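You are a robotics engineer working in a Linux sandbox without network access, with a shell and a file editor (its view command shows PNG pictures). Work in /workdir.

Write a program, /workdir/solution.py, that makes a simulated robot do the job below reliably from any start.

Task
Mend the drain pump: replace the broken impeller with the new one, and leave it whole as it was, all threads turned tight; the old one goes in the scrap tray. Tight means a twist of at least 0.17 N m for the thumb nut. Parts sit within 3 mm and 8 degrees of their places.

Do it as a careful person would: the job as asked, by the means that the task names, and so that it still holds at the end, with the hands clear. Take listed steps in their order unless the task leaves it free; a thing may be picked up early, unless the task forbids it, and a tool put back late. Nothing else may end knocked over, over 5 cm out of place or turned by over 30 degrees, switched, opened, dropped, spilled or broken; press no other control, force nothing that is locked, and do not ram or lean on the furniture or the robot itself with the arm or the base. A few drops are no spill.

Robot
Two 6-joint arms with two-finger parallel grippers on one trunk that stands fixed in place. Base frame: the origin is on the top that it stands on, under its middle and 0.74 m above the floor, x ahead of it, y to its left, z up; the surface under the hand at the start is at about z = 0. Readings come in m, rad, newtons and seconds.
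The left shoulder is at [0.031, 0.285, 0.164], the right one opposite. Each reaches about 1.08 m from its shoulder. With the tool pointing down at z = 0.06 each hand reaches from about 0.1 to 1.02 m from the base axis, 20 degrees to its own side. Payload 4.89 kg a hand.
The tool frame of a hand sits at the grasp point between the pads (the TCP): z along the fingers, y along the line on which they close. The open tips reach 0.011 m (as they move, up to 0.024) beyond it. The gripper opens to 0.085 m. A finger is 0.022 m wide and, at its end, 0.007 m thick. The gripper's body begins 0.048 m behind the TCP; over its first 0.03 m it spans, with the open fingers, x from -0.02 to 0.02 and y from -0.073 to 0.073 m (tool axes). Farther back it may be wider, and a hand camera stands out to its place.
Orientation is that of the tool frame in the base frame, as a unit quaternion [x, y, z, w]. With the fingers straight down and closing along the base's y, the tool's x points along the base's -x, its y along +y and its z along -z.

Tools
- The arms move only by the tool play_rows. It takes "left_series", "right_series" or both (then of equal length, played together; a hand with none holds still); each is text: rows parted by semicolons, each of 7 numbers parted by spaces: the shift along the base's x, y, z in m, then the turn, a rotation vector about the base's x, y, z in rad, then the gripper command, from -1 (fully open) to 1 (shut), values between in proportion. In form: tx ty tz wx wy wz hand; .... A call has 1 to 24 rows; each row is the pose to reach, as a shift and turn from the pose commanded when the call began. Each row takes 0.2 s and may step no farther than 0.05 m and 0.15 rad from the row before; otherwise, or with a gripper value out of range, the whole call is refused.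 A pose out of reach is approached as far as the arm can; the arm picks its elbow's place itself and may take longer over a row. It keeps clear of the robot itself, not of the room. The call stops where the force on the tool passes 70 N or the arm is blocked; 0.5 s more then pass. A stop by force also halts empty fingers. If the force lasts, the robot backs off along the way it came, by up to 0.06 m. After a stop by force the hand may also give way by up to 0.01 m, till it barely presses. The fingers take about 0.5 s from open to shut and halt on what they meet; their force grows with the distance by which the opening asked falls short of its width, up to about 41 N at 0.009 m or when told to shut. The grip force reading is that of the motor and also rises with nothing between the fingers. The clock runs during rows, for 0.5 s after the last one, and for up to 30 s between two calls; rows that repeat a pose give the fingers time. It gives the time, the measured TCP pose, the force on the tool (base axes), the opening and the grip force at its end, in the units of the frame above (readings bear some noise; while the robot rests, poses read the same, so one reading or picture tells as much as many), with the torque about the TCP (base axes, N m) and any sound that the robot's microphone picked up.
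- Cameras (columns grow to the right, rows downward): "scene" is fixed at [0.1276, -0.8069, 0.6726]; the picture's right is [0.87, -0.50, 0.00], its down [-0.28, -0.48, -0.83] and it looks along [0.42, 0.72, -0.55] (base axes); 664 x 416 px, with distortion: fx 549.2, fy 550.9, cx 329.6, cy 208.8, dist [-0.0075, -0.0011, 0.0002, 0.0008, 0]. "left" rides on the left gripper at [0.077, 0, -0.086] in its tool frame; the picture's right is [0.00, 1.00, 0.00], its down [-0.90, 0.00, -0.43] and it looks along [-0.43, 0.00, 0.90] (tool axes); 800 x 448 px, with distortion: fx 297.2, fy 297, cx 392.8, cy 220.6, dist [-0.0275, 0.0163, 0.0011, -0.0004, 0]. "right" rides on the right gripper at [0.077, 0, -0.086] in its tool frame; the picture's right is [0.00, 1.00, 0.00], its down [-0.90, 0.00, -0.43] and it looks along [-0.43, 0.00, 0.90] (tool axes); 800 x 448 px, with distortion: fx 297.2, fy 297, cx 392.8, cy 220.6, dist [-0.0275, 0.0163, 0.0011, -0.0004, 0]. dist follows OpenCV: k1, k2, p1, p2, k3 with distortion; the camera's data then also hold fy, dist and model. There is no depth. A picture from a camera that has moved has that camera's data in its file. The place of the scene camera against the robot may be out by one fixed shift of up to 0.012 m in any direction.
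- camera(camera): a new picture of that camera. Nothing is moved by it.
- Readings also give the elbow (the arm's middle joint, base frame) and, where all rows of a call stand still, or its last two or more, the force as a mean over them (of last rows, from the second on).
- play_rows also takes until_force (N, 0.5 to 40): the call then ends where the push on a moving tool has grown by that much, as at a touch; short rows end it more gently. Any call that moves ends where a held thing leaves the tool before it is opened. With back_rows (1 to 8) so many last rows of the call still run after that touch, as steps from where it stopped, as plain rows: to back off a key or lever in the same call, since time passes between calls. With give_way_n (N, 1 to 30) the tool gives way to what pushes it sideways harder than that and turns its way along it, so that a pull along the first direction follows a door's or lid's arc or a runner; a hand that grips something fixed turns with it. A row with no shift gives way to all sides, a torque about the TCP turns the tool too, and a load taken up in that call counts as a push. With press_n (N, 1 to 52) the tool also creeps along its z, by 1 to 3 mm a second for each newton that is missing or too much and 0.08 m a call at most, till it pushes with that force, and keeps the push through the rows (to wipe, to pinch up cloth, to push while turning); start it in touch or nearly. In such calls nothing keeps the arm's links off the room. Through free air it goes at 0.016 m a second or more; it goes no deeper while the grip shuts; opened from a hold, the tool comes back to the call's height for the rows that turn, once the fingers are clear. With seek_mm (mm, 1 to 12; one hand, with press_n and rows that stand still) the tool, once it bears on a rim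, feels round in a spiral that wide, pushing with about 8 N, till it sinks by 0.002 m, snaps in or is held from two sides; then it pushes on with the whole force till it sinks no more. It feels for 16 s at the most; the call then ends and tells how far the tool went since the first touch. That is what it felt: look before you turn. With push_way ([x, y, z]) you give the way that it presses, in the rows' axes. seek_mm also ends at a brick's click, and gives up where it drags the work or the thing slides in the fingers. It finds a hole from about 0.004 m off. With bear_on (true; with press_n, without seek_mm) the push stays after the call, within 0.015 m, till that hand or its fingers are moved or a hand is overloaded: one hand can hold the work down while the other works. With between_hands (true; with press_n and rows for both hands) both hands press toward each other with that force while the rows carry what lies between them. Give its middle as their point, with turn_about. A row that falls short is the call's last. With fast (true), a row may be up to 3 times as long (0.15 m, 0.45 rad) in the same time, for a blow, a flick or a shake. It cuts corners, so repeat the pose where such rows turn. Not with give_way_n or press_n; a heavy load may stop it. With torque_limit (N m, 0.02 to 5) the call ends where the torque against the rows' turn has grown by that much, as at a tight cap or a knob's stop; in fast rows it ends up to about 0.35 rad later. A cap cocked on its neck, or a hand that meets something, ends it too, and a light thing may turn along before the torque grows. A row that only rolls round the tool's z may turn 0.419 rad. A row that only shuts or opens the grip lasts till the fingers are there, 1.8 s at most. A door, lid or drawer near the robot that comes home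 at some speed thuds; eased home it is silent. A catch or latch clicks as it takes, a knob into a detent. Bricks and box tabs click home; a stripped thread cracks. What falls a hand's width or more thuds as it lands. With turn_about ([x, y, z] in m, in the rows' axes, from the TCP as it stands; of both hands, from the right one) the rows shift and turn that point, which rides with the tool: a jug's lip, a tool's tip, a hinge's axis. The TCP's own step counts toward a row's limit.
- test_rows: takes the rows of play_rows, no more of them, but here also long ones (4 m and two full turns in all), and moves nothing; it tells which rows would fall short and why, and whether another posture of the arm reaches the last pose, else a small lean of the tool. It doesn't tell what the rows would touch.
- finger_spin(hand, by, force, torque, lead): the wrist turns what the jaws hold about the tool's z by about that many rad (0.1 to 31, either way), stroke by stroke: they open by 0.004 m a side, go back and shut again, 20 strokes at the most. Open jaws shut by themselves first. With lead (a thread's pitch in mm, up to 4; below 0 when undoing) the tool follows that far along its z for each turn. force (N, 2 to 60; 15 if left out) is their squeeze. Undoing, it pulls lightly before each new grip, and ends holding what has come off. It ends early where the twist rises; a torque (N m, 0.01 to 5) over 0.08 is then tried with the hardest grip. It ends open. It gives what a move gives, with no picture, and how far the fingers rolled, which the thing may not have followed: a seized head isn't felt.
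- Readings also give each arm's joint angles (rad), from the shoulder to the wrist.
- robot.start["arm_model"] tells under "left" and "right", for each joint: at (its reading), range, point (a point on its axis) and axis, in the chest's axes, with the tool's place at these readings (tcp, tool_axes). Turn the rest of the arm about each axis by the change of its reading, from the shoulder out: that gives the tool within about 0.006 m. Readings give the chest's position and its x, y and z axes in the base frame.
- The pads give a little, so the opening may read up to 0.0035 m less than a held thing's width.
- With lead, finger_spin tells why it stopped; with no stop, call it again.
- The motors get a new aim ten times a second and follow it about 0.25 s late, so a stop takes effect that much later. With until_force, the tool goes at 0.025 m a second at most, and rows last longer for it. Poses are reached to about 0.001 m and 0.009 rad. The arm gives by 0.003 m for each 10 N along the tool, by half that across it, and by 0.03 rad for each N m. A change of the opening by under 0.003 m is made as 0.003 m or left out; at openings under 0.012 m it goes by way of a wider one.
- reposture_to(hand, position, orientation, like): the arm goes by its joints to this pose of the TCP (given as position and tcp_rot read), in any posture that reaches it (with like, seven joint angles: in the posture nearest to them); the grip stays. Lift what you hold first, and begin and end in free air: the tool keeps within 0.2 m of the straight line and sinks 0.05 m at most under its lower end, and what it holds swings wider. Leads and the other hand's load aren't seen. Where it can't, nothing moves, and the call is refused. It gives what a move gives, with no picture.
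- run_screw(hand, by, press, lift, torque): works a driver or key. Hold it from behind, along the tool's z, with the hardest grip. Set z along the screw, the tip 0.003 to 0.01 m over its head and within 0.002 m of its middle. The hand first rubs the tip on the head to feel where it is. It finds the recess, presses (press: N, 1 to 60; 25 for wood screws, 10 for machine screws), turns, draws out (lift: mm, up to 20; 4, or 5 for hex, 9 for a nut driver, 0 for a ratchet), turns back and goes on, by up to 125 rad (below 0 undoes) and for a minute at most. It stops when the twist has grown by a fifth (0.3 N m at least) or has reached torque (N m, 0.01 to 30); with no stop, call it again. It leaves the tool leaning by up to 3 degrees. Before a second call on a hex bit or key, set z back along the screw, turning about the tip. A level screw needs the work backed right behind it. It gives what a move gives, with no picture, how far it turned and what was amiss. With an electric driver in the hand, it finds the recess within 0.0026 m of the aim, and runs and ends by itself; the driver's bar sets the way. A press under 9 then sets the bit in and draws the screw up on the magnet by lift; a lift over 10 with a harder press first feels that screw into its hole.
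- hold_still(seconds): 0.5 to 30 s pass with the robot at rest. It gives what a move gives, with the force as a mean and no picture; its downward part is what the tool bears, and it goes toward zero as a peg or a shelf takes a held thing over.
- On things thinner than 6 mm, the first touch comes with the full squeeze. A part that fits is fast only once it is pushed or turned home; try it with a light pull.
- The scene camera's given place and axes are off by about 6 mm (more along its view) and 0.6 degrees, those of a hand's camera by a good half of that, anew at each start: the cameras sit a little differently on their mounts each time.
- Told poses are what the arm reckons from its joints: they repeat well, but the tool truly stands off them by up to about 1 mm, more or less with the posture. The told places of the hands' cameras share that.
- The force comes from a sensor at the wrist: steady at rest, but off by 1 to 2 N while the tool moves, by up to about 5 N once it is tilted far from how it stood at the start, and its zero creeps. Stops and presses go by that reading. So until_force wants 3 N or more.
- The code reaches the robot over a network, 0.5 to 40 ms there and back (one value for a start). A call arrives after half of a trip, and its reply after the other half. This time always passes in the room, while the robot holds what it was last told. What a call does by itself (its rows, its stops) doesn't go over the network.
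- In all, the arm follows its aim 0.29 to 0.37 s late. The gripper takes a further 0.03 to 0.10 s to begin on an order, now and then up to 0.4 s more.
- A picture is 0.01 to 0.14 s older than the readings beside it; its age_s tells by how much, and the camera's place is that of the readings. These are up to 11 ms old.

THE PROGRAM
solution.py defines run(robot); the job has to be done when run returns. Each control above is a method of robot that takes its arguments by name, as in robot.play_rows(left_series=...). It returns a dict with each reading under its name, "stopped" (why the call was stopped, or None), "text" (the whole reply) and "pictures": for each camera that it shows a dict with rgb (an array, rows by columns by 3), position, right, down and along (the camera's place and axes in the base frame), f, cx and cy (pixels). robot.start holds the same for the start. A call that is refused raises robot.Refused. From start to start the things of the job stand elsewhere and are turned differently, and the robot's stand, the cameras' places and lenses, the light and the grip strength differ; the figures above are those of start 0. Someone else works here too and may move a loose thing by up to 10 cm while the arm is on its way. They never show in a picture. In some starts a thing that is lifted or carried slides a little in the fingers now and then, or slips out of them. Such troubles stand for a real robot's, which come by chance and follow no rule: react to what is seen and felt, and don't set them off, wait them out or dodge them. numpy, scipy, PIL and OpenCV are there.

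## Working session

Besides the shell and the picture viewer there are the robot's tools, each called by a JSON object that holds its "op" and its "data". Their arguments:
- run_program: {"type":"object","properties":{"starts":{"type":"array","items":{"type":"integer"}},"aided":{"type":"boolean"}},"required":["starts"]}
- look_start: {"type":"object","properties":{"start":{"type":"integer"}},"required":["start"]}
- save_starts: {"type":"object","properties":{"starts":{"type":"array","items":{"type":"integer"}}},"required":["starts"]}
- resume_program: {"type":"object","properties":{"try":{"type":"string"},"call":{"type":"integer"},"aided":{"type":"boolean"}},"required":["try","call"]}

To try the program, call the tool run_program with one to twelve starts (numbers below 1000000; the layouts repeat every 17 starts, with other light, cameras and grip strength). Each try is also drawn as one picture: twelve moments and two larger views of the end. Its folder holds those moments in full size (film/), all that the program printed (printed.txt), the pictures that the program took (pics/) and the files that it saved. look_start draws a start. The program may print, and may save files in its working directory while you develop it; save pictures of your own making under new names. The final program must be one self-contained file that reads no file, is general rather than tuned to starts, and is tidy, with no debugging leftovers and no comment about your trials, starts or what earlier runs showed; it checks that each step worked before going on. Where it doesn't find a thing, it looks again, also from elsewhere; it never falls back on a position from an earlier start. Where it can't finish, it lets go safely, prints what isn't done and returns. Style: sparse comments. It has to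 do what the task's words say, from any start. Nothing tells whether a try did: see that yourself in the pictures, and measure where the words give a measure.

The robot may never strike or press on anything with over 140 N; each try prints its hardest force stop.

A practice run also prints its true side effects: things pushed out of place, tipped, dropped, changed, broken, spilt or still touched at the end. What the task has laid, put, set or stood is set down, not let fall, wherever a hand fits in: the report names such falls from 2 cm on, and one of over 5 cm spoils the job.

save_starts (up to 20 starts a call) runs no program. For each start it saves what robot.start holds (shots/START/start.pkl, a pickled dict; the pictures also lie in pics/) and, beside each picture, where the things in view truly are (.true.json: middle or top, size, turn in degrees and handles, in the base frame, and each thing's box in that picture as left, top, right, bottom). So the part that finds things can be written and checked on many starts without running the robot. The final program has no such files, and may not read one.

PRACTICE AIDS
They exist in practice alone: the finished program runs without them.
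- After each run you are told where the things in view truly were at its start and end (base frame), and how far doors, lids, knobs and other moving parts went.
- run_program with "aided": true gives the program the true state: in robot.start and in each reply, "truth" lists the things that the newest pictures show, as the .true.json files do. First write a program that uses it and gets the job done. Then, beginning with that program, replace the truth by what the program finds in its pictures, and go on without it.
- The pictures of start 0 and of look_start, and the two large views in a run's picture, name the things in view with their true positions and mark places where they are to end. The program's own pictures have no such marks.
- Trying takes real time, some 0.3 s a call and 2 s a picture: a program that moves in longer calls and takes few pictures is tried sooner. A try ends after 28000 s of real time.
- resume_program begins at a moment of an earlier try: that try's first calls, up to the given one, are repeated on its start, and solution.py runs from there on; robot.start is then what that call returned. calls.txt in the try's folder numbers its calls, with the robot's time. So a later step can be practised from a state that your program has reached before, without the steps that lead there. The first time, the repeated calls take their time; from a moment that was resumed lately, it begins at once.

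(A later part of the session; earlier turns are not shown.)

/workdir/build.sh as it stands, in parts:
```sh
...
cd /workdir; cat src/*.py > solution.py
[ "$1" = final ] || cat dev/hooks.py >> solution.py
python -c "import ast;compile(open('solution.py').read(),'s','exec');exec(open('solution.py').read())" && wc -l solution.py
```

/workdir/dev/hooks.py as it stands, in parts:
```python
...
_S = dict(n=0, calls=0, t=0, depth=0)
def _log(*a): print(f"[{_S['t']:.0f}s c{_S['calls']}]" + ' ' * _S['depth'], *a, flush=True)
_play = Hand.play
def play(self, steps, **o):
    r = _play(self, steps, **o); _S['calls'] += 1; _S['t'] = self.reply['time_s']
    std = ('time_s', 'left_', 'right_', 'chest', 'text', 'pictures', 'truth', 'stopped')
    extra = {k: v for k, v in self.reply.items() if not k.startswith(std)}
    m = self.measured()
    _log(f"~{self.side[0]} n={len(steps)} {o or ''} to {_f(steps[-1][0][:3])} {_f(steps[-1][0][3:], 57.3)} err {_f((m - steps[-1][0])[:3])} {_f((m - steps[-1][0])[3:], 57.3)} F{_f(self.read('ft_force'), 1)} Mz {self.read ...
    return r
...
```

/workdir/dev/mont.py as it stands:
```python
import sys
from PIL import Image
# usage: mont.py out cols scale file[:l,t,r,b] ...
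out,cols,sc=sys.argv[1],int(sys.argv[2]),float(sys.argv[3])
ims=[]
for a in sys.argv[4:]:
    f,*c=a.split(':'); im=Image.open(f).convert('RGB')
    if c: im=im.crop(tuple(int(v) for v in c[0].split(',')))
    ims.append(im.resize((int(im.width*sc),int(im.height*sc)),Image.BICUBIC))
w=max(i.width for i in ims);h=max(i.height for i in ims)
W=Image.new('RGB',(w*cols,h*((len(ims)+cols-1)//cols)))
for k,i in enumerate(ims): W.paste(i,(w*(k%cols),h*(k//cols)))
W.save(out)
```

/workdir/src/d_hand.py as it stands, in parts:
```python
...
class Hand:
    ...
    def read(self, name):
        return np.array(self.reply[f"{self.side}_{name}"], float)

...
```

```bash
cd /workdir; python - <<'E'
s=open('dev/hooks.py').read()
s=s.replace('''def _log(*a): print(f"[{_S['t']:.0f}s c{_S['calls']}]" + ' ' * _S['depth'], *a, flush=True)''','''_print = print
def _log(*a):
    with open('log.txt', 'a') as f: _print(f"[{_S['t']:.0f}s c{_S['calls']}]" + ' ' * _S['depth'], *a, file=f)
def print(*a): _print(f"[{_S['t']:.0f}s c{_S['calls']}]", *a); _log('!!', *a)''')
s=s.replace("'truth', 'stopped')","'truth', 'stopped', 'right joints', 'left joints')")
open('dev/hooks.py','w').write(s)
E
cat > dev/show.sh <<'E'
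#!/bin/bash
# show.sh rundir [from to]: condensed log
f=/workdir/runs/$1/log.txt; [ -f $f ] || f=/workdir/runs/$1/printed.txt
awk -v a=${2:-0} -v b=${3:-9999} '{c=$2; gsub(/[c\]]/,"",c); if (c+0>=a && c+0<=b) print}' $f | sed 's/ *{"[a-z]* joints allow[^}]*}//; s/, "[a-z]* joints allow[^}]*}/}/; s/ | T:.*//; s/stopped in row \([0-9]*\) ([a-z]* hand): /r\1 /; s/the force on the tool changed.*/force/'
E
chmod +x dev/show.sh; dev/show.sh 016_start11 | grep -v '~[rl] n=[0-9]*  to' | grep -v LOOK | cut -c1-215 | head -150
```

```text
[6s c3] > calibrate 
[6s c3]  > find_pump 
[29s c18]  = measure_pump  -> True sup [0.68, 0.72, 0.67, 0.72, 0.68, 0.75, 0.68] [394.1 -168.8 7.8] yaw 0.3 tilt 0.0 housing[0.0 -0.1 -0.0]0.3 clamp p[0.1 -0.2 -0.0]0.1 right t[0.0 -0.0 -0.0]0.3 left th[0.0 0.0 -0.
[29s c18] > search scrap tray
[38s c22]  = spot scrap tray -> True sup [0.46, 0.4, 0.38, 0.32] [431.7 -388.1 7.8] yaw 89.4 tilt 0.0
[38s c22] > search new impeller
[38s c23]  = spot new impeller -> True sup [0.76, 0.33, 0.34, 0.21] [371.0 38.5 7.8] yaw 27.8 tilt 0.0
[38s c23] > unscrew right thumb nut
[38s c23]  > grasp right thumb nut
[42s c26]   = measure_pump  -> True sup [0.72] [394.3 -168.7 7.8] yaw 0.2 tilt 0.0 housing[-0.1 -0.4 -0.0]0.0 clamp p[-0.1 -0.2 -0.0]0.3 right t[0.0 -0.0 -0.0]0.2 left th[0.0 0.0 -0.0]0.2
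[42s c26]   = sits right thumb nut -> True sup [0.7] [394.5 -224.7 107.8] yaw 0.2 tilt 0.0
[44s c29]   = measure_pump  -> True sup [0.71] [394.4 -168.4 7.8] yaw 0.2 tilt 0.0 housing[-0.0 -0.1 -0.0]0.1 clamp p[0.0 -0.0 -0.0]0.2 right t[0.0 -0.0 -0.0]0.2 left th[0.0 0.0 -0.0]0.2
[44s c29]   = sits right thumb nut -> True sup [0.56] [394.6 -224.4 107.8] yaw 0.2 tilt 0.0
[47s c31]   ~r n=5 {'until_force': 6} to [394.6 -224.4 135.3] [0.0 0.0 0.2] err [-0.3 -0.2 0.1] [0.0 0.0 -0.3] F[0.2 0.1 0.5] Mz 0.02 gap 34.0
[116s c50]  > lift right thumb nut
[118s c51]   ~r n=8 {'until_force': 6} to [394.6 -224.4 160.0] [0.0 0.0 0.0] err [-0.1 -0.8 -0.2] [-0.2 -0.1 -0.3] F[-1.0 0.7 -1.0] Mz -0.01 gap 24.0
[118s c51] > park right thumb nut
[121s c54]  = follow_slide right thumb nut -> True sup [0.8, 0.22, 0.37, 0.38, 0.76, 0.74, 0.36, 0.8, 0.29] in hand [-0.6 0.4 26.9] [-0.1 0.7 -0.5]
[121s c54]  > set_down right thumb nut
[124s c56]   ~r n=6 {'until_force': 5.0} to [283.2 -109.1 42.8] [-0.1 -0.7 -0.3] err [0.2 -0.5 -0.5] [0.0 -0.1 -0.0] F[-0.2 0.7 0.2] Mz 0.01 gap 24.0
[126s c57]   ~r n=8 {'until_force': 5.0} to [283.2 -109.1 28.8] [-0.1 -0.7 -0.3] err [0.2 -0.5 6.6] [0.0 -0.1 -0.0] F[-0.9 0.5 0.2] Mz 0.04 gap 24.0 NOT r6 force
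[128s c59] > unscrew left thumb nut
[128s c59]  > grasp left thumb nut
[131s c62]   = measure_pump  -> True sup [0.69] [394.9 -168.4 7.8] yaw 0.6 tilt 0.0 housing[-0.2 -0.1 -0.0]0.6 clamp p[-0.2 -0.0 -0.0]0.4 left th[-0.0 0.0 -0.0]0.6
[131s c62]   = sits left thumb nut -> True sup [0.8] [394.3 -112.4 107.8] yaw 0.6 tilt 0.0
[134s c65]   = measure_pump  -> True sup [0.68] [395.3 -168.8 7.8] yaw 0.4 tilt 0.0 housing[0.2 -0.2 -0.0]0.6 clamp p[0.3 -0.1 -0.0]0.5 left th[-0.0 0.0 -0.0]0.4
[134s c65]   = sits left thumb nut -> True sup [0.64] [394.9 -112.8 107.8] yaw 0.4 tilt 0.0
[136s c67]   ~r n=5 {'until_force': 6} to [394.9 -112.8 135.3] [0.0 0.0 0.6] err [0.1 0.8 -0.3] [0.0 0.1 0.1] F[-0.4 0.4 0.9] Mz 0.0 gap 34.0
[205s c86]  > lift left thumb nut
[207s c87]   ~r n=8 {'until_force': 6} to [394.9 -112.8 160.0] [0.0 0.0 0.0] err [-0.2 0.7 -0.8] [0.1 0.2 0.2] F[-0.4 0.4 -1.1] Mz 0.0 gap 24.0
[207s c87] > park left thumb nut
[210s c90]  = follow_slide left thumb nut -> True sup [0.58, 0.2, 0.32, 0.29, 0.44, 0.39, 0.27, 0.58, 0.38] in hand [-0.5 0.1 27.7] [-0.1 -0.3 -0.1]
[210s c90]  > set_down left thumb nut
[214s c92]   ~r n=6 {'until_force': 5.0} to [265.1 -189.7 43.5] [-0.1 0.3 0.2] err [0.2 0.7 -0.6] [0.2 -0.1 0.0] F[0.2 0.9 0.0] Mz 0.0 gap 24.0
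[215s c93]   ~r n=8 {'until_force': 5.0} to [265.1 -189.7 29.5] [-0.1 0.3 0.2] err [0.2 0.6 6.4] [0.2 -0.1 0.0] F[-0.3 1.0 0.4] Mz 0.0 gap 24.0 NOT r6 force
[218s c95] > grasp clamp plate
[222s c98]  = measure_pump  -> True sup [0.72] [394.8 -167.7 7.8] yaw 0.2 tilt 0.0 housing[-0.0 0.1 -0.0]0.0 clamp p[-0.0 0.5 -0.0]0.6
[222s c98]  = sits clamp plate -> True sup [0.73] [394.8 -167.2 103.8] yaw 0.6 tilt 0.0
[225s c101]  = measure_pump  -> True sup [0.76] [395.0 -167.7 7.8] yaw 0.3 tilt 0.0 housing[0.2 0.5 -0.0]0.1 clamp p[0.1 0.7 -0.0]-0.0
[225s c101]  = sits clamp plate -> True sup [0.78] [395.2 -167.0 103.8] yaw -0.0 tilt 0.0
[227s c103]  ~r n=4 {'until_force': 6} to [395.2 -167.0 127.8] [0.0 0.0 90.0] err [-0.4 0.7 0.5] [-0.1 0.1 -0.1] F[0.1 0.6 -0.4] Mz 0.01 gap 60.0
[229s c105] = hold clamp plate ->  sup [] in hand [0.9 -0.3 24.6] [-0.1 0.0 89.9]
[229s c105] > lift clamp plate
[232s c106]  ~r n=14 {'until_force': 12} to [395.2 -167.0 164.8] [0.0 0.0 90.0] err [0.3 0.6 0.4] [-0.1 0.1 -0.1] F[-0.3 0.2 -1.0] Mz 0.0 gap 48.0
[232s c106] > park clamp plate
[236s c109]  = spot new impeller -> True sup [0.73, 0.25, 0.28, 0.45] [372.7 38.2 7.8] yaw 28.5 tilt 0.0
[236s c109]  = follow_slide clamp plate -> True sup [0.8, 0.81, 0.48, 0.58, 0.81, 0.77, 0.8, 0.81, 0.68] in hand [0.4 -0.1 25.3] [-1.0 -0.9 89.6]
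[236s c109]  > set_down clamp plate
[239s c111]   ~r n=6 {'until_force': 5.0} to [284.0 12.7 41.1] [-0.1 1.2 89.9] err [0.5 0.7 0.7] [0.2 -0.3 -0.1] F[0.0 0.7 -0.6] Mz -0.01 gap 48.0
[241s c112]   ~r n=8 {'until_force': 5.0} to [284.0 12.7 27.1] [-0.1 1.2 89.9] err [0.3 0.6 6.5] [0.2 -0.3 -0.1] F[-0.3 0.0 0.6] Mz 0.0 gap 48.0 NOT r6 force
[243s c114] > grasp housing
[248s c117]  = measure_pump  -> True sup [0.7] [394.9 -168.2 7.8] yaw 0.2 tilt 0.0 housing[-0.1 0.3 -0.0]0.4
[248s c117]  = sits housing -> True sup [0.68] [394.8 -167.9 69.8] yaw 0.4 tilt 0.0
[250s c120]  = measure_pump  -> True sup [0.73] [395.1 -167.9 7.8] yaw 0.2 tilt 0.0 housing[-0.1 0.3 -0.0]0.3
[250s c120]  = sits housing -> True sup [0.74] [395.0 -167.7 69.8] yaw 0.3 tilt 0.0
[254s c122]  ~r n=8 {'until_force': 6} to [395.0 -167.7 134.8] [0.0 0.0 0.3] err [0.7 -0.1 0.1] [-0.2 0.1 0.0] F[0.1 0.4 0.4] Mz 0.01 gap 48.0
[255s c124] = hold housing ->  sup [] in hand [0.4 1.0 65.3] [-0.2 -0.1 0.0]
[255s c124] > lift housing
[257s c125]  ~r n=7 {'until_force': 12} to [395.0 -167.7 150.8] [0.0 0.0 0.3] err [0.6 -0.1 -0.1] [-0.2 0.1 0.2] F[-0.2 0.6 -1.2] Mz 0.0 gap 32.0
[257s c125] > park housing
[261s c128]  = follow_slide housing -> False sup [0.67, 0.66, 0.42, 0.47, 0.66, 0.29, 0.27, 0.67, 0.63] in hand [0.4 1.0 65.3] [-0.2 -0.1 0.0]
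[261s c128]  > set_down housing
[264s c130]   ~r n=6 {'until_force': 5.0} to [304.2 171.0 81.1] [-0.2 0.1 0.3] err [0.5 -0.1 -0.7] [0.0 0.0 0.2] F[-0.4 0.5 0.0] Mz 0.02 gap 32.0
[266s c131]   ~r n=8 {'until_force': 5.0} to [304.2 171.0 67.1] [-0.2 0.1 0.3] err [0.1 -0.4 5.9] [0.0 0.0 0.2] F[-0.3 0.6 0.2] Mz 0.0 gap 32.0 NOT r7 force
[269s c133] > pull_impeller 
[273s c136]  = measure_pump  -> True sup [0.77] [395.3 -168.7 7.8] yaw 0.2 tilt 0.0 broken [0.0 0.0 -0.0]-1.7
[273s c136]  = spot housing -> True sup [0.19, 0.72, 0.13, 0.15] [301.9 172.2 7.8] yaw -0.8 tilt 0.0
[273s c136]  = spot left thumb nut -> True sup [0.77, 0.4, 0.85, 0.3] [264.6 -189.4 7.8] yaw -0.0 tilt 0.0
[288s c142]  ~l n=10 {'until_force': 5.0} to [395.1 -139.7 88.6] [0.0 -48.7 -89.8] err [-0.3 -0.2 9.4] [0.1 -0.1 -0.0] F[-0.4 0.3 2.2] Mz 0.02 gap 60.4 NOT r8 force
[290s c143]  ~l n=8 {'press_n': 45, 'push_way': [0, 0, -1], 'bear_on': True} to [394.8 -139.9 98.0] [0.1 -48.8 -89.8] err [0.1 0.4 -0.3] [0.1 -1.5 -0.4] F[-4.0 0.7 43.1] Mz 0.02 gap 59.6
[290s c143]  > grasp broken impeller
[291s c145]   = measure_pump  -> True sup [0.71] [395.1 -167.8 7.8] yaw -0.2 tilt 0.0 broken [0.0 0.0 -0.0]-0.0
[291s c145]   = sits broken impeller -> True sup [0.65] [395.1 -167.8 71.8] yaw -0.0 tilt 0.0
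[294s c148]   = measure_pump  -> True sup [0.65] [394.9 -167.8 7.8] yaw 0.1 tilt 0.0 broken [0.0 0.0 -0.0]0.0
[294s c148]   = sits broken impeller -> True sup [0.64] [394.9 -167.8 71.8] yaw 0.0 tilt 0.0
[296s c150]   ~r n=5 {'until_force': 6} to [394.9 -167.8 112.8] [0.0 0.0 90.1] err [-0.3 0.4 0.4] [0.0 0.2 0.0] F[-0.2 0.4 0.5] Mz 0.02 gap 25.6
[298s c152]  = hold broken impeller ->  sup [] in hand [0.9 -0.3 41.6] [-0.1 -0.1 89.9]
[305s c155]  ~l n=6 {'press_n': 1, 'push_way': [0, 0, -1]} to [394.9 -139.5 97.7] [0.2 -50.3 -90.2] err [0.3 0.1 1.5] [-0.1 1.5 0.4] F[0.0 0.3 2.5] Mz -0.03 gap 59.6 NOT r6 the held thing left the tool; the commande
[314s c160] > scrap broken impeller
[319s c163]  = follow_slide broken impeller -> False sup [0.31, 0.27, 0.34, 0.3, 0.26, 0.28, 0.25, 0.34, 0.24] in hand [0.9 -0.3 41.6] [-0.1 -0.1 89.9]
[319s c163]  = spot scrap tray -> True sup [0.62, 0.18, 0.32, 0.28] [431.3 -388.8 7.8] yaw 90.3 tilt 0.0
[319s c163]  > set_down broken impeller
[323s c165]   ~r n=6 {'until_force': 5.0} to [432.4 -388.5 61.4] [0.0 0.2 -0.1] err [0.7 0.2 0.7] [-0.0 0.1 0.2] F[-0.2 0.5 0.1] Mz 0.02 gap 14.9
[325s c166]   ~r n=8 {'until_force': 5.0} to [432.4 -388.5 47.4] [0.0 0.2 -0.1] err [0.5 0.3 5.3] [-0.0 0.1 0.2] F[-0.3 -0.1 0.6] Mz -0.01 gap 14.9 NOT r7 force
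[329s c170]  = spot scrap tray -> True sup [0.75, 0.33, 0.22, 0.28] [434.0 -388.5 7.8] yaw 90.2 tilt 0.0
[329s c170] > grasp new impeller
[332s c172]  = spot new impeller -> True sup [0.77, 0.35, 0.31, 0.35] [373.0 38.3 7.8] yaw 28.2 tilt 0.0
[335s c175]  = spot new impeller -> True sup [0.72, 0.22, 0.26, 0.2] [373.2 38.4 7.8] yaw 28.7 tilt 0.0
[338s c177]  ~r n=5 {'until_force': 6} to [373.2 38.4 48.8] [0.0 0.0 28.7] err [0.1 -0.3 0.7] [0.1 0.1 -0.4] F[-0.3 0.6 0.2] Mz 0.02 gap 26.4
[339s c179] = hold new impeller ->  sup [] in hand [0.0 0.0 41.8] [0.1 -0.1 0.1]
[339s c179] > lift new impeller
[340s c180]  ~r n=3 {'until_force': 12} to [373.2 38.4 52.8] [0.0 0.0 28.7] err [0.4 -0.4 1.2] [0.1 0.1 -0.4] F[-0.3 0.6 -0.4] Mz -0.02 gap 14.9
[340s c180] > fit_impeller new impeller
[340s c180]  > insert new impeller
[344s c183]   = follow_slide new impeller -> True sup [0.67, 0.64, 0.43, 0.37, 0.63, 0.55, 0.58, 0.67, 0.39] in hand [-0.3 0.5 42.2] [0.2 -0.0 0.1]
[344s c183]   = measure_pump  -> True sup [0.8] [395.0 -167.9 7.8] yaw 0.2 tilt 0.0 
[345s c185]   = follow_slide new impeller -> False sup [0.77, 0.73, 0.44, 0.45, 0.73, 0.61, 0.69, 0.77, 0.71] in hand [-0.3 0.5 42.2] [0.2 -0.0 0.1]
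[349s c187]   ~r n=13 {'until_force': 5.0} to [394.7 -168.5 109.0] [0.2 0.0 0.2] err [0.5 0.1 5.9] [-0.0 -0.1 -0.2] F[-0.4 0.4 1.5] Mz 0.02 gap 14.9 NOT r11 force
[352s c188]  ~r n=12 {'press_n': 30} to [395.2 -168.4 114.9] [0.1 -0.1 0.0] err [0.1 -0.3 -1.3] [-0.0 -0.1 0.0] F[-8.1 -2.0 29.8] Mz 0.04 gap 14.9
[354s c189]  ~r n=6 {'press_n': 1} to [395.3 -168.7 113.6] [0.1 -0.2 0.0] err [-0.1 -0.1 0.0] [-0.0 -0.0 0.0] F[-0.8 1.0 0.4] Mz 0.05 gap 14.9
[355s c190]  ~r n=8 {'until_force': 3.5} to [395.2 -168.8 119.6] [0.1 -0.2 0.0] err [0.0 0.0 -6.0] [0.0 0.0 -0.0] F[-0.4 0.6 -0.4] Mz 0.05 gap 14.9 NOT r4 force
[358s c194]  = measure_pump  -> True sup [0.81] [394.8 -168.0 7.8] yaw 0.1 tilt 0.0 new imp[0.0 0.0 0.0]0.3
[358s c194]  = sits new impeller -> True sup [0.86] [394.8 -168.0 71.8] yaw 0.3 tilt 0.0
[358s c194] > grasp housing
[361s c196]  = spot housing -> True sup [0.74, 0.25, 0.25, 0.22] [303.5 171.5 7.8] yaw 0.7 tilt 0.0
[364s c199]  = spot housing -> True sup [0.7, 0.17, 0.17, 0.13] [303.7 171.4 7.8] yaw 0.5 tilt 0.0
[368s c201]  ~r n=8 {'until_force': 6} to [303.7 171.4 72.8] [0.0 0.0 0.5] err [-0.1 0.3 0.7] [-0.0 -0.2 -0.3] F[0.0 0.3 -0.1] Mz 0.01 gap 48.4
[369s c203] = hold housing ->  sup [] in hand [-0.0 0.4 65.7] [0.1 0.2 -0.3]
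[369s c203] > lift housing
[370s c204]  ~r n=3 {'until_force': 12} to [303.7 171.4 76.8] [0.0 0.0 0.5] err [-0.5 0.3 0.3] [0.1 -0.2 -0.3] F[-0.3 0.4 -1.2] Mz 0.01 gap 32.0
[370s c204] > insert housing
[374s c207]  = follow_slide housing -> False sup [0.69, 0.51, 0.42, 0.49, 0.69, 0.34, 0.32, 0.69, 0.64] in hand [-0.0 0.4 65.7] [0.1 0.2 -0.3]
[374s c207]  = measure_pump  -> True sup [0.73] [395.3 -168.0 7.8] yaw 0.2 tilt 0.0 new imp[0.0 0.0 0.0]0.4
[376s c209]  = follow_slide housing -> False sup [0.74, 0.56, 0.5, 0.35, 0.74, 0.35, 0.34, 0.74, 0.7] in hand [-0.0 0.4 65.7] [0.1 0.2 -0.3]
[380s c211]  ~r n=12 {'until_force': 5.0} to [395.0 -168.6 130.5] [0.1 -0.2 -0.1] err [0.4 0.5 4.9] [0.0 -0.1 -0.1] F[-0.1 0.0 0.6] Mz 0.04 gap 32.0 NOT r11 force
[383s c215] = measure_pump  -> True sup [0.69] [395.2 -167.7 7.8] yaw 0.3 tilt 0.0 housing[0.1 0.4 0.0]0.2 new imp[0.0 0.0 0.0]0.5
[383s c215] = sits housing -> True sup [0.66] [395.3 -167.3 69.8] yaw 0.2 tilt 0.0
[383s c215] > grasp clamp plate
[386s c217]  = spot clamp plate -> True sup [0.84, 0.39, 0.39, 0.4] [284.8 11.6 7.8] yaw 0.2 tilt 0.0
[389s c219]  = spot clamp plate -> False sup [0.42, 0.18, 0.31, 0.34] [284.8 11.6 7.8] yaw 0.2 tilt 0.0
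[391s c221]  = spot clamp plate -> True sup [0.84, 0.37, 0.36, 0.39] [284.5 11.6 7.8] yaw 0.1 tilt 0.0
[393s c223]  = spot clamp plate -> True sup [0.79, 0.16, 0.31, 0.3] [284.9 12.4 7.8] yaw 0.5 tilt 0.0
[396s c225]  ~r n=4 {'until_force': 6} to [284.9 12.4 31.8] [0.0 0.0 90.5] err [0.2 0.8 0.1] [-0.3 0.0 0.0] F[0.0 0.2 0.3] Mz 0.02 gap 59.6
[397s c227] = hold clamp plate ->  sup [] in hand [1.1 -0.4 24.5] [0.3 0.3 90.5]
[397s c227] > lift clamp plate
[398s c228]  ~r n=3 {'until_force': 12} to [284.9 12.4 35.8] [0.0 0.0 90.5] err [0.2 0.8 -0.6] [-0.2 -0.2 0.0] F[0.0 0.7 -0.7] Mz 0.02 gap 48.0
[398s c228] > insert clamp plate
[402s c231]  = follow_slide clamp plate -> True sup [0.78, 0.78, 0.48, 0.58, 0.78, 0.78, 0.53, 0.78, 0.63] in hand [0.9 -0.7 24.9] [-0.5 -0.4 90.2]
[402s c231]  = measure_pump  -> True sup [0.86] [395.2 -167.8 7.8] yaw 0.1 tilt 0.0 housing[0.1 0.5 0.0]-0.1 new imp[0.0 0.0 0.0]0.4
[403s c233]  = follow_slide clamp plate -> True sup [0.79, 0.61, 0.47, 0.62, 0.79, 0.78, 0.56, 0.79, 0.51] in hand [0.7 -0.3 25.0] [-0.5 -0.4 90.3]
[409s c235]  ~r n=21 {'until_force': 5.0} to [395.0 -166.7 125.8] [-0.0 0.5 90.4] err [0.9 -0.5 2.9] [0.0 0.4 -0.0] F[-0.5 0.4 0.6] Mz 0.04 gap 48.0 NOT r21 force
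[413s c239] = measure_pump  -> True sup [0.72] [394.9 -167.9 7.8] yaw 0.4 tilt 0.0 housing[0.4 0.2 0.0]-0.2 clamp p[0.9 -0.5 0.0]0.6 new imp[0.0 0.0 0.0]0.6
[413s c239] = sits clamp plate -> True sup [0.74] [395.8 -168.4 103.8] yaw 0.6 tilt 0.0
[413s c239] > grasp right thumb nut
[417s c241]  = spot right thumb nut -> True sup [0.8, 0.86, 0.35, 0.32] [284.4 -108.6 7.8] yaw -0.0 tilt 0.0
[420s c244]  = spot right thumb nut -> True sup [0.75, 0.26, 0.1, 0.12] [285.3 -108.7 7.8] yaw -0.0 tilt 0.0
[422s c246]  ~r n=5 {'until_force': 6} to [285.3 -108.7 35.3] [0.0 0.0 -30.0] err [-0.1 -0.0 -0.4] [0.1 -0.2 0.1] F[-0.2 0.9 0.4] Mz 0.0 gap 34.0
[424s c248] = hold right thumb nut ->  sup [] in hand [-0.1 0.7 27.1] [0.0 0.2 -29.9]
[424s c248] > lift right thumb nut
[425s c249]  ~r n=3 {'until_force': 6} to [285.3 -108.7 39.3] [0.0 0.0 -30.0] err [-0.3 -0.1 -0.7] [0.1 -0.2 0.1] F[-0.4 0.6 -0.6] Mz 0.04 gap 24.0
[425s c249] > insert right thumb nut
[428s c252]  = follow_slide right thumb nut -> True sup [0.79, 0.21, 0.41, 0.38, 0.78, 0.74, 0.33, 0.79, 0.57] in hand [-0.5 0.5 26.8] [0.0 0.1 -29.9]
[428s c252]  = measure_pump  -> True sup [0.71] [395.1 -167.3 7.8] yaw 0.2 tilt 0.0 housing[0.3 -0.0 0.0]-0.1 clamp p[0.8 -1.0 -0.0]0.1 new imp[0.0 0.0 0.0]0.4
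[430s c254]  = follow_slide right thumb nut -> False sup [0.75, 0.72, 0.38, 0.36, 0.71, 0.69, 0.32, 0.75, 0.73] in hand [-0.5 0.5 26.8] [0.0 0.1 -29.9]
[432s c256]  ~r n=10 {'until_force': 5.0} to [394.7 -223.9 135.7] [0.0 -0.1 0.3] err [0.4 -0.3 11.3] [0.1 -0.1 -0.2] F[-1.1 -1.4 -1.3] Mz 0.02 gap 24.0 NOT r6 force
[440s c257]  ~r n=6 {'press_n': 10, 'seek_mm': 3} to [395.1 -224.2 147.0] [0.1 -0.2 0.1] err [-1.1 -2.6 -6.3] [0.5 -0.0 0.1] F[0.2 4.2 0.3] Mz -0.02 gap 24.0 NOT r6 it sank and bears again, or is held from two sides
[442s c258]  ~r n=6 {'press_n': 1} to [394.0 -226.8 140.7] [0.6 -0.2 0.2] err [0.0 -0.3 0.0] [0.2 -0.0 -0.0] F[0.1 5.1 0.1] Mz 0.01 gap 24.0
[442s c259]  ~r n=4 {'until_force': 5.0} to [394.0 -227.1 135.7] [0.8 -0.2 0.2] err [0.0 0.7 4.8] [0.0 -0.0 0.0] F[0.4 3.8 0.3] Mz 0.01 gap 24.0 NOT r2 force
[446s c263] = measure_pump  -> True sup [0.67] [394.2 -168.5 7.8] yaw -0.1 tilt 0.0 housing[0.3 0.3 0.0]-0.3 clamp p[0.8 -0.7 -0.0]0.1 right t[0.0 -0.0 6.1]29.9 new imp[0.0 0.0 0.0]0.2
[446s c263] = sits right thumb nut -> True sup [0.54] [394.2 -224.5 113.9] yaw 29.9 tilt 0.0
```

```bash
cd /workdir; python dev/mont.py /tmp/a.png 2 1.0 runs/016_start0/v039.png runs/016_start0/v040.png runs/016_start4/film.png:0,0,800,448 runs/016_start4/v031.png
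```

```text
(no output)
```

View /tmp/a.png

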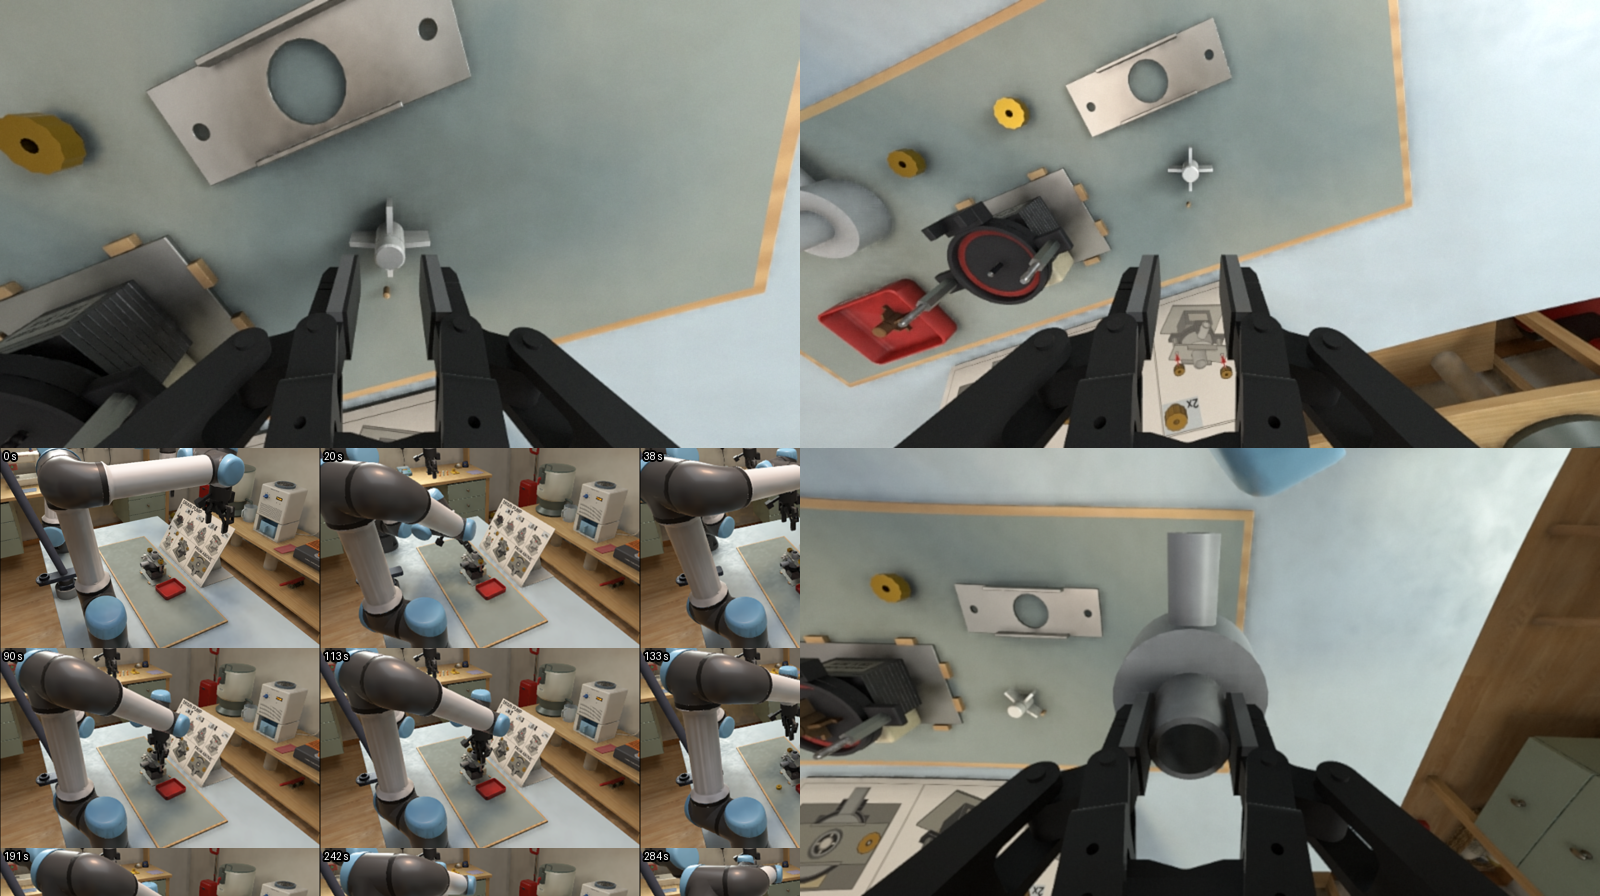

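```bash
cd /workdir; dev/show.sh 016_start11 263 420 | grep -v 'LOOK\|sits\|n=[0-9]*  to.*gap 3[34]' | sed 's/housing\[.*new imp.*//; s/\] \[[-0-9. ]* \([-0-9.]*\)\] err \(\[[^]]*\]\) \[[^]]*\]/] \1 e\2/; s/to \[[-0-9.]* [-0-9.]* /z[/' | cut -c1-130 | awk 'NR<=42 || /tighten|n=1 /' | head -120; grep 'c25[24]\] *LOOK' runs/016_start11/printed.txt | grep -o 'thumb nut [^;]*'; dev/show.sh 016_start5 | grep -A9 '> insert' | grep 'until\|seek\|insert' | cut -c1-170
```

```text
[446s c263] = measure_pump  -> True sup [0.67] [394.2 -168.5 7.8] yaw -0.1 tilt 0.0 
[446s c263] > run_down right thumb nut
[446s c263]  > grasp right thumb nut
[447s c265]   = measure_pump  -> True sup [0.71] [394.1 -168.7 7.8] yaw -0.1 tilt 0.0 
[448s c267]   = measure_pump  -> True sup [0.68] [394.4 -168.5 7.8] yaw -0.0 tilt 0.0 
[451s c269]   ~r n=5 {'until_force': 6} z[141.4] -0.1 e[0.3 0.2 0.1] F[-0.3 0.5 0.5] Mz 0.03 gap 34.0
[452s c270]   ~r n=2  z[141.4] -0.1 e[0.4 -0.5 0.2] F[-1.0 -1.9 1.1] Mz 0.05 gap 24.0
[456s c271]  ~r n=12  z[141.4] 160.2 e[0.5 -0.6 -0.1] F[-0.4 -2.7 0.5] Mz 0.03 gap 24.8
[457s c272]  ~r n=2  z[140.9] 160.2 e[0.5 -0.6 0.4] F[-0.4 -2.7 0.5] Mz -0.01 gap 24.8
[460s c273]  ~r n=13  z[140.1] -139.9 e[1.2 -0.0 0.3] F[2.9 2.5 -0.7] Mz 0.05 gap 24.8
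[461s c274]  ~r n=1  z[140.1] -140.1 e[1.1 0.1 0.3] F[2.5 -2.5 -0.3] Mz 0.06 gap 24.8
[462s c275]  ~r n=6 {'until_force': 3.5} z[144.1] -140.1 e[0.5 -0.1 -3.7] F[-2.2 -0.5 0.0] Mz 0.0 gap 24.8 NOT r5 force
[466s c278]  ~r n=2  z[140.1] -140.1 e[-0.1 0.2 0.4] F[0.4 -1.5 0.4] Mz 0.02 gap 24.8
[470s c279]  ~r n=18  z[140.1] 160.3 e[0.1 -0.4 0.3] F[-0.9 -2.9 0.2] Mz 0.03 gap 24.8
[474s c280]  ~r n=13  z[139.3] -139.9 e[-0.0 -0.0 0.2] F[0.0 -0.3 0.0] Mz 0.03 gap 24.8
[478s c281]  ~r n=18  z[139.3] 160.2 e[-0.2 -0.3 -0.1] F[-0.8 -2.0 0.2] Mz 0.03 gap 24.8
[482s c282]  ~r n=13  z[138.4] -140.0 e[-0.3 -0.2 0.1] F[0.1 0.7 0.0] Mz 0.02 gap 24.8
[486s c283]  ~r n=18  z[138.4] 160.3 e[-0.5 -0.2 0.1] F[-1.0 0.6 -0.7] Mz 0.02 gap 24.8
[490s c284]  ~r n=13  z[137.6] -139.9 e[-0.2 -0.4 -0.0] F[-3.2 -2.3 0.8] Mz 0.04 gap 24.8
[495s c285]  ~r n=18  z[137.6] 160.2 e[0.2 -0.3 0.5] F[-0.6 -1.4 0.0] Mz 0.02 gap 24.8
[498s c286]  ~r n=13  z[136.8] -140.0 e[0.1 -0.3 0.5] F[-0.6 0.8 -0.2] Mz 0.03 gap 24.8
[503s c287]  ~r n=18  z[136.8] 160.2 e[0.1 -0.2 -0.1] F[-0.7 0.6 -0.6] Mz -0.03 gap 24.8
[506s c288]  ~r n=13  z[135.9] -140.0 e[-0.3 -0.2 0.3] F[-2.9 -1.6 1.1] Mz 0.06 gap 24.8
[511s c289]  ~r n=18  z[135.9] 160.2 e[-0.1 -0.1 0.2] F[-1.3 -0.7 1.0] Mz 0.01 gap 24.8
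[514s c290]  ~r n=13  z[135.1] -126.4 e[-0.2 -0.3 0.1] F[-0.3 1.0 -0.1] Mz 0.01 gap 24.8
[515s c291] > grasp left thumb nut
[522s c295]  = spot left thumb nut -> True sup [0.8, 0.29, 0.39, 0.28] [264.9 -188.2 7.8] yaw -0.0 tilt 0.0
[524s c297]  = spot left thumb nut -> True sup [0.72, 0.27, 0.18, 0.08] [265.9 -187.9 7.8] yaw -0.0 tilt 0.0
[526s c299]  ~r n=5 {'until_force': 6} z[35.3] 30.0 e[0.1 0.9 -0.1] F[-0.2 1.0 -0.1] Mz 0.03 gap 34.4
[528s c300]  ~r n=2  z[35.3] 30.0 e[0.1 0.9 -0.0] F[-0.2 1.1 0.3] Mz 0.02 gap 24.0
[528s c301] = hold left thumb nut ->  sup [] in hand [0.4 0.2 27.5] [0.1 0.1 30.0]
[528s c301] > lift left thumb nut
[529s c302]  ~r n=3 {'until_force': 6} z[39.3] 30.0 e[0.5 0.9 -0.1] F[-0.1 0.9 -1.2] Mz 0.01 gap 24.0
[529s c302] > insert left thumb nut
[531s c303]  ~r n=6  z[207.8] 30.0 e[0.3 0.5 -0.1] F[-0.4 0.9 -0.9] Mz 0.0 gap 24.0
[532s c304]  ~r n=5  z[207.8] 0.0 e[0.5 1.1 -0.7] F[-0.5 0.8 -0.4] Mz 0.02 gap 24.0
[532s c305]  = follow_slide left thumb nut -> True sup [0.78, 0.75, 0.35, 0.2, 0.75, 0.72, 0.54, 0.78, 0.43] in hand [0.9 0.4 27.7
[532s c305]  = measure_pump  -> True sup [0.68] [394.6 -168.0 7.8] yaw -0.3 tilt 0.0 
[534s c306]  ~r n=3  z[161.5] -0.3 e[-0.3 0.9 -0.5] F[0.1 0.9 -0.6] Mz 0.03 gap 24.0
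[534s c307]  = follow_slide left thumb nut -> True sup [0.76, 0.33, 0.37, 0.34, 0.65, 0.44, 0.35, 0.76, 0.22] in hand [0.2 0.5 24.
[535s c308]  ~r n=2  z[150.3] -0.3 e[0.7 -0.6 -0.2] F[0.0 1.3 -0.5] Mz 0.02 gap 24.0
[537s c309]  ~r n=10 {'until_force': 5.0} z[133.4] -0.3 e[0.2 -0.2 4.5] F[0.1 0.4 0.2] Mz 0.03 gap 24.0 NOT r10 force
[609s c340] > tighten left thumb nut
[624s c350]  ~r n=1  z[135.3] 170.0 e[0.6 -0.7 0.3] F[1.4 -1.9 -0.7] Mz 0.05 gap 24.8
[625s c351]  ~r n=1  z[135.3] 158.5 e[0.5 -0.9 0.2] F[1.9 -2.4 -0.3] Mz 0.04 gap 24.8
[625s c352]  ~r n=1  z[135.3] 145.7 e[0.4 -1.1 0.1] F[-1.3 -5.0 0.6] Mz 0.04 gap 24.8
[626s c353]  ~r n=1  z[135.2] 132.8 e[0.2 -1.2 0.2] F[-1.3 -4.5 1.0] Mz 0.08 gap 24.8
[627s c354]  ~r n=1  z[135.2] 125.6 e[0.1 -1.4 0.1] F[-1.3 -4.5 0.6] Mz 0.05 gap 24.8
[628s c355]  ~r n=1  z[135.2] 114.1 e[-0.1 -1.5 0.1] F[-1.2 -4.2 0.7] Mz 0.05 gap 24.8
[629s c356]  ~r n=1  z[135.1] 102.7 e[-0.4 -1.2 0.2] F[-3.5 -5.4 0.9] Mz 0.06 gap 24.8
[630s c357]  ~r n=1  z[135.1] 92.7 e[-0.6 -1.2 0.2] F[-2.3 -6.3 1.8] Mz 0.07 gap 24.8
[630s c358]  ~r n=1  z[135.1] 84.1 e[-0.8 -1.2 0.2] F[-2.7 -6.3 1.4] Mz 0.07 gap 24.8
[631s c359]  ~r n=1  z[135.1] 75.5 e[-0.9 -1.4 0.1] F[-5.3 -3.7 1.5] Mz 0.09 gap 24.8
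[632s c360]  ~r n=1  z[135.0] 69.7 e[-1.0 -1.6 0.2] F[-5.2 -3.5 1.8] Mz 0.06 gap 24.8
[633s c361]  ~r n=1  z[135.0] 59.7 e[-1.2 -1.5 0.2] F[-5.3 -3.2 1.3] Mz 0.08 gap 24.8
[634s c362]  ~r n=1  z[135.0] 52.5 e[-1.3 -1.4 0.1] F[-4.7 -3.8 1.6] Mz 0.07 gap 24.8
[634s c363]  ~r n=1  z[135.0] 43.9 e[-1.4 -1.3 0.1] F[-4.9 -4.0 1.6] Mz 0.08 gap 24.8
[635s c364]  ~r n=1  z[135.0] 36.8 e[-1.4 -1.1 0.1] F[-4.5 -3.4 1.3] Mz 0.04 gap 24.8
[636s c365]  ~r n=1  z[134.9] 23.9 e[-1.4 -0.8 -0.0] F[-5.0 -4.6 2.0] Mz 0.11 gap 24.8
[637s c366]  ~r n=1  z[134.9] 20.5 e[-1.3 -0.8 -0.0] F[-7.1 -1.2 1.2] Mz 0.1 gap 24.8
[638s c367]  ~r n=1  z[134.9] 16.2 e[-1.4 -0.7 -0.0] F[-5.1 -3.5 1.6] Mz 0.1 gap 24.8
[638s c368]  ~r n=1  z[134.9] 11.9 e[-1.1 -0.6 0.1] F[-6.0 -1.5 1.7] Mz 0.1 gap 24.8
[639s c369]  ~r n=1  z[134.9] 7.6 e[-1.2 -0.5 0.0] F[-5.1 -3.1 1.0] Mz 0.12 gap 24.8
[640s c370]  ~r n=1  z[134.9] 4.1 e[-0.9 -0.4 0.1] F[-5.8 -0.8 1.7] Mz 0.12 gap 24.8
[641s c371]  ~r n=1  z[134.9] 0.7 e[-0.9 -0.3 0.0] F[-5.4 -1.6 -0.2] Mz 0.16 gap 24.8
[642s c372] > tighten right thumb nut
[655s c382]  ~r n=1  z[135.3] 154.5 e[-0.1 -1.2 -0.3] F[-0.3 -4.9 0.2] Mz 0.06 gap 24.4
[656s c383]  ~r n=1  z[135.3] 132.3 e[-0.2 -1.3 -0.4] F[-0.7 -4.6 1.0] Mz 0.09 gap 24.4
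[656s c384]  ~r n=1  z[135.2] 114.4 e[-0.3 -1.4 -0.3] F[-0.8 -4.0 0.2] Mz 0.09 gap 24.4
[657s c385]  ~r n=1  z[135.2] 96.5 e[-0.4 -1.4 -0.4] F[-0.7 -4.6 0.2] Mz 0.07 gap 24.4
[658s c386]  ~r n=1  z[135.1] 75.7 e[-0.4 -1.5 -0.4] F[-0.5 -4.6 0.2] Mz 0.09 gap 24.4
[659s c387]  ~r n=1  z[135.1] 57.8 e[-0.4 -1.5 -0.5] F[-2.9 -2.7 0.1] Mz 0.16 gap 24.4
[660s c388]  ~r n=1  z[135.0] 49.9 e[-0.4 -1.4 -0.4] F[-3.5 -7.0 1.0] Mz 0.12 gap 24.4
[660s c389]  ~r n=1  z[135.0] 36.3 e[-0.5 -1.4 -0.5] F[-3.3 -2.5 0.5] Mz 0.19 gap 24.4
[661s c390]  ~r n=1  z[135.0] 32.7 e[-0.5 -1.4 -0.5] F[-2.8 -2.0 -0.1] Mz 0.23 gap 24.4
[662s c391] > tighten left thumb nut
[677s c402]  ~r n=1  z[135.3] 169.6 e[-0.3 -0.1 -0.5] F[0.5 1.0 -0.3] Mz 0.16 gap 24.4
[678s c403]  ~r n=1  z[135.3] 149.6 e[-0.4 -0.2 -0.5] F[-0.1 0.7 -0.8] Mz 0.4 gap 24.4
[680s c404] > tighten right thumb nut
[696s c414]  ~r n=1  z[135.3] 154.6 e[-0.3 -1.2 -0.2] F[-3.0 -3.2 -0.4] Mz 0.24 gap 24.0
[696s c415]  ~r n=1  z[135.3] 148.9 e[-0.2 -1.2 -0.2] F[-3.1 -2.8 0.1] Mz 0.25 gap 24.0
[697s c416]  ~r n=1  z[135.3] 144.6 e[-0.4 -1.2 -0.1] F[-2.7 -2.5 0.1] Mz 0.28 gap 24.0
thumb nut [265 -189 17] 165.0/0
thumb nut [394 -225 189] -165.0/0
thumb nut [265 -189 17] 165.0/0
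thumb nut [394 -224 142] -165.0/0
[352s c179]  > insert new impeller
[385s c203] > insert housing
[410s c223] > insert clamp plate
[435s c243] > insert right thumb nut
[531s c291] > insert left thumb nut
```

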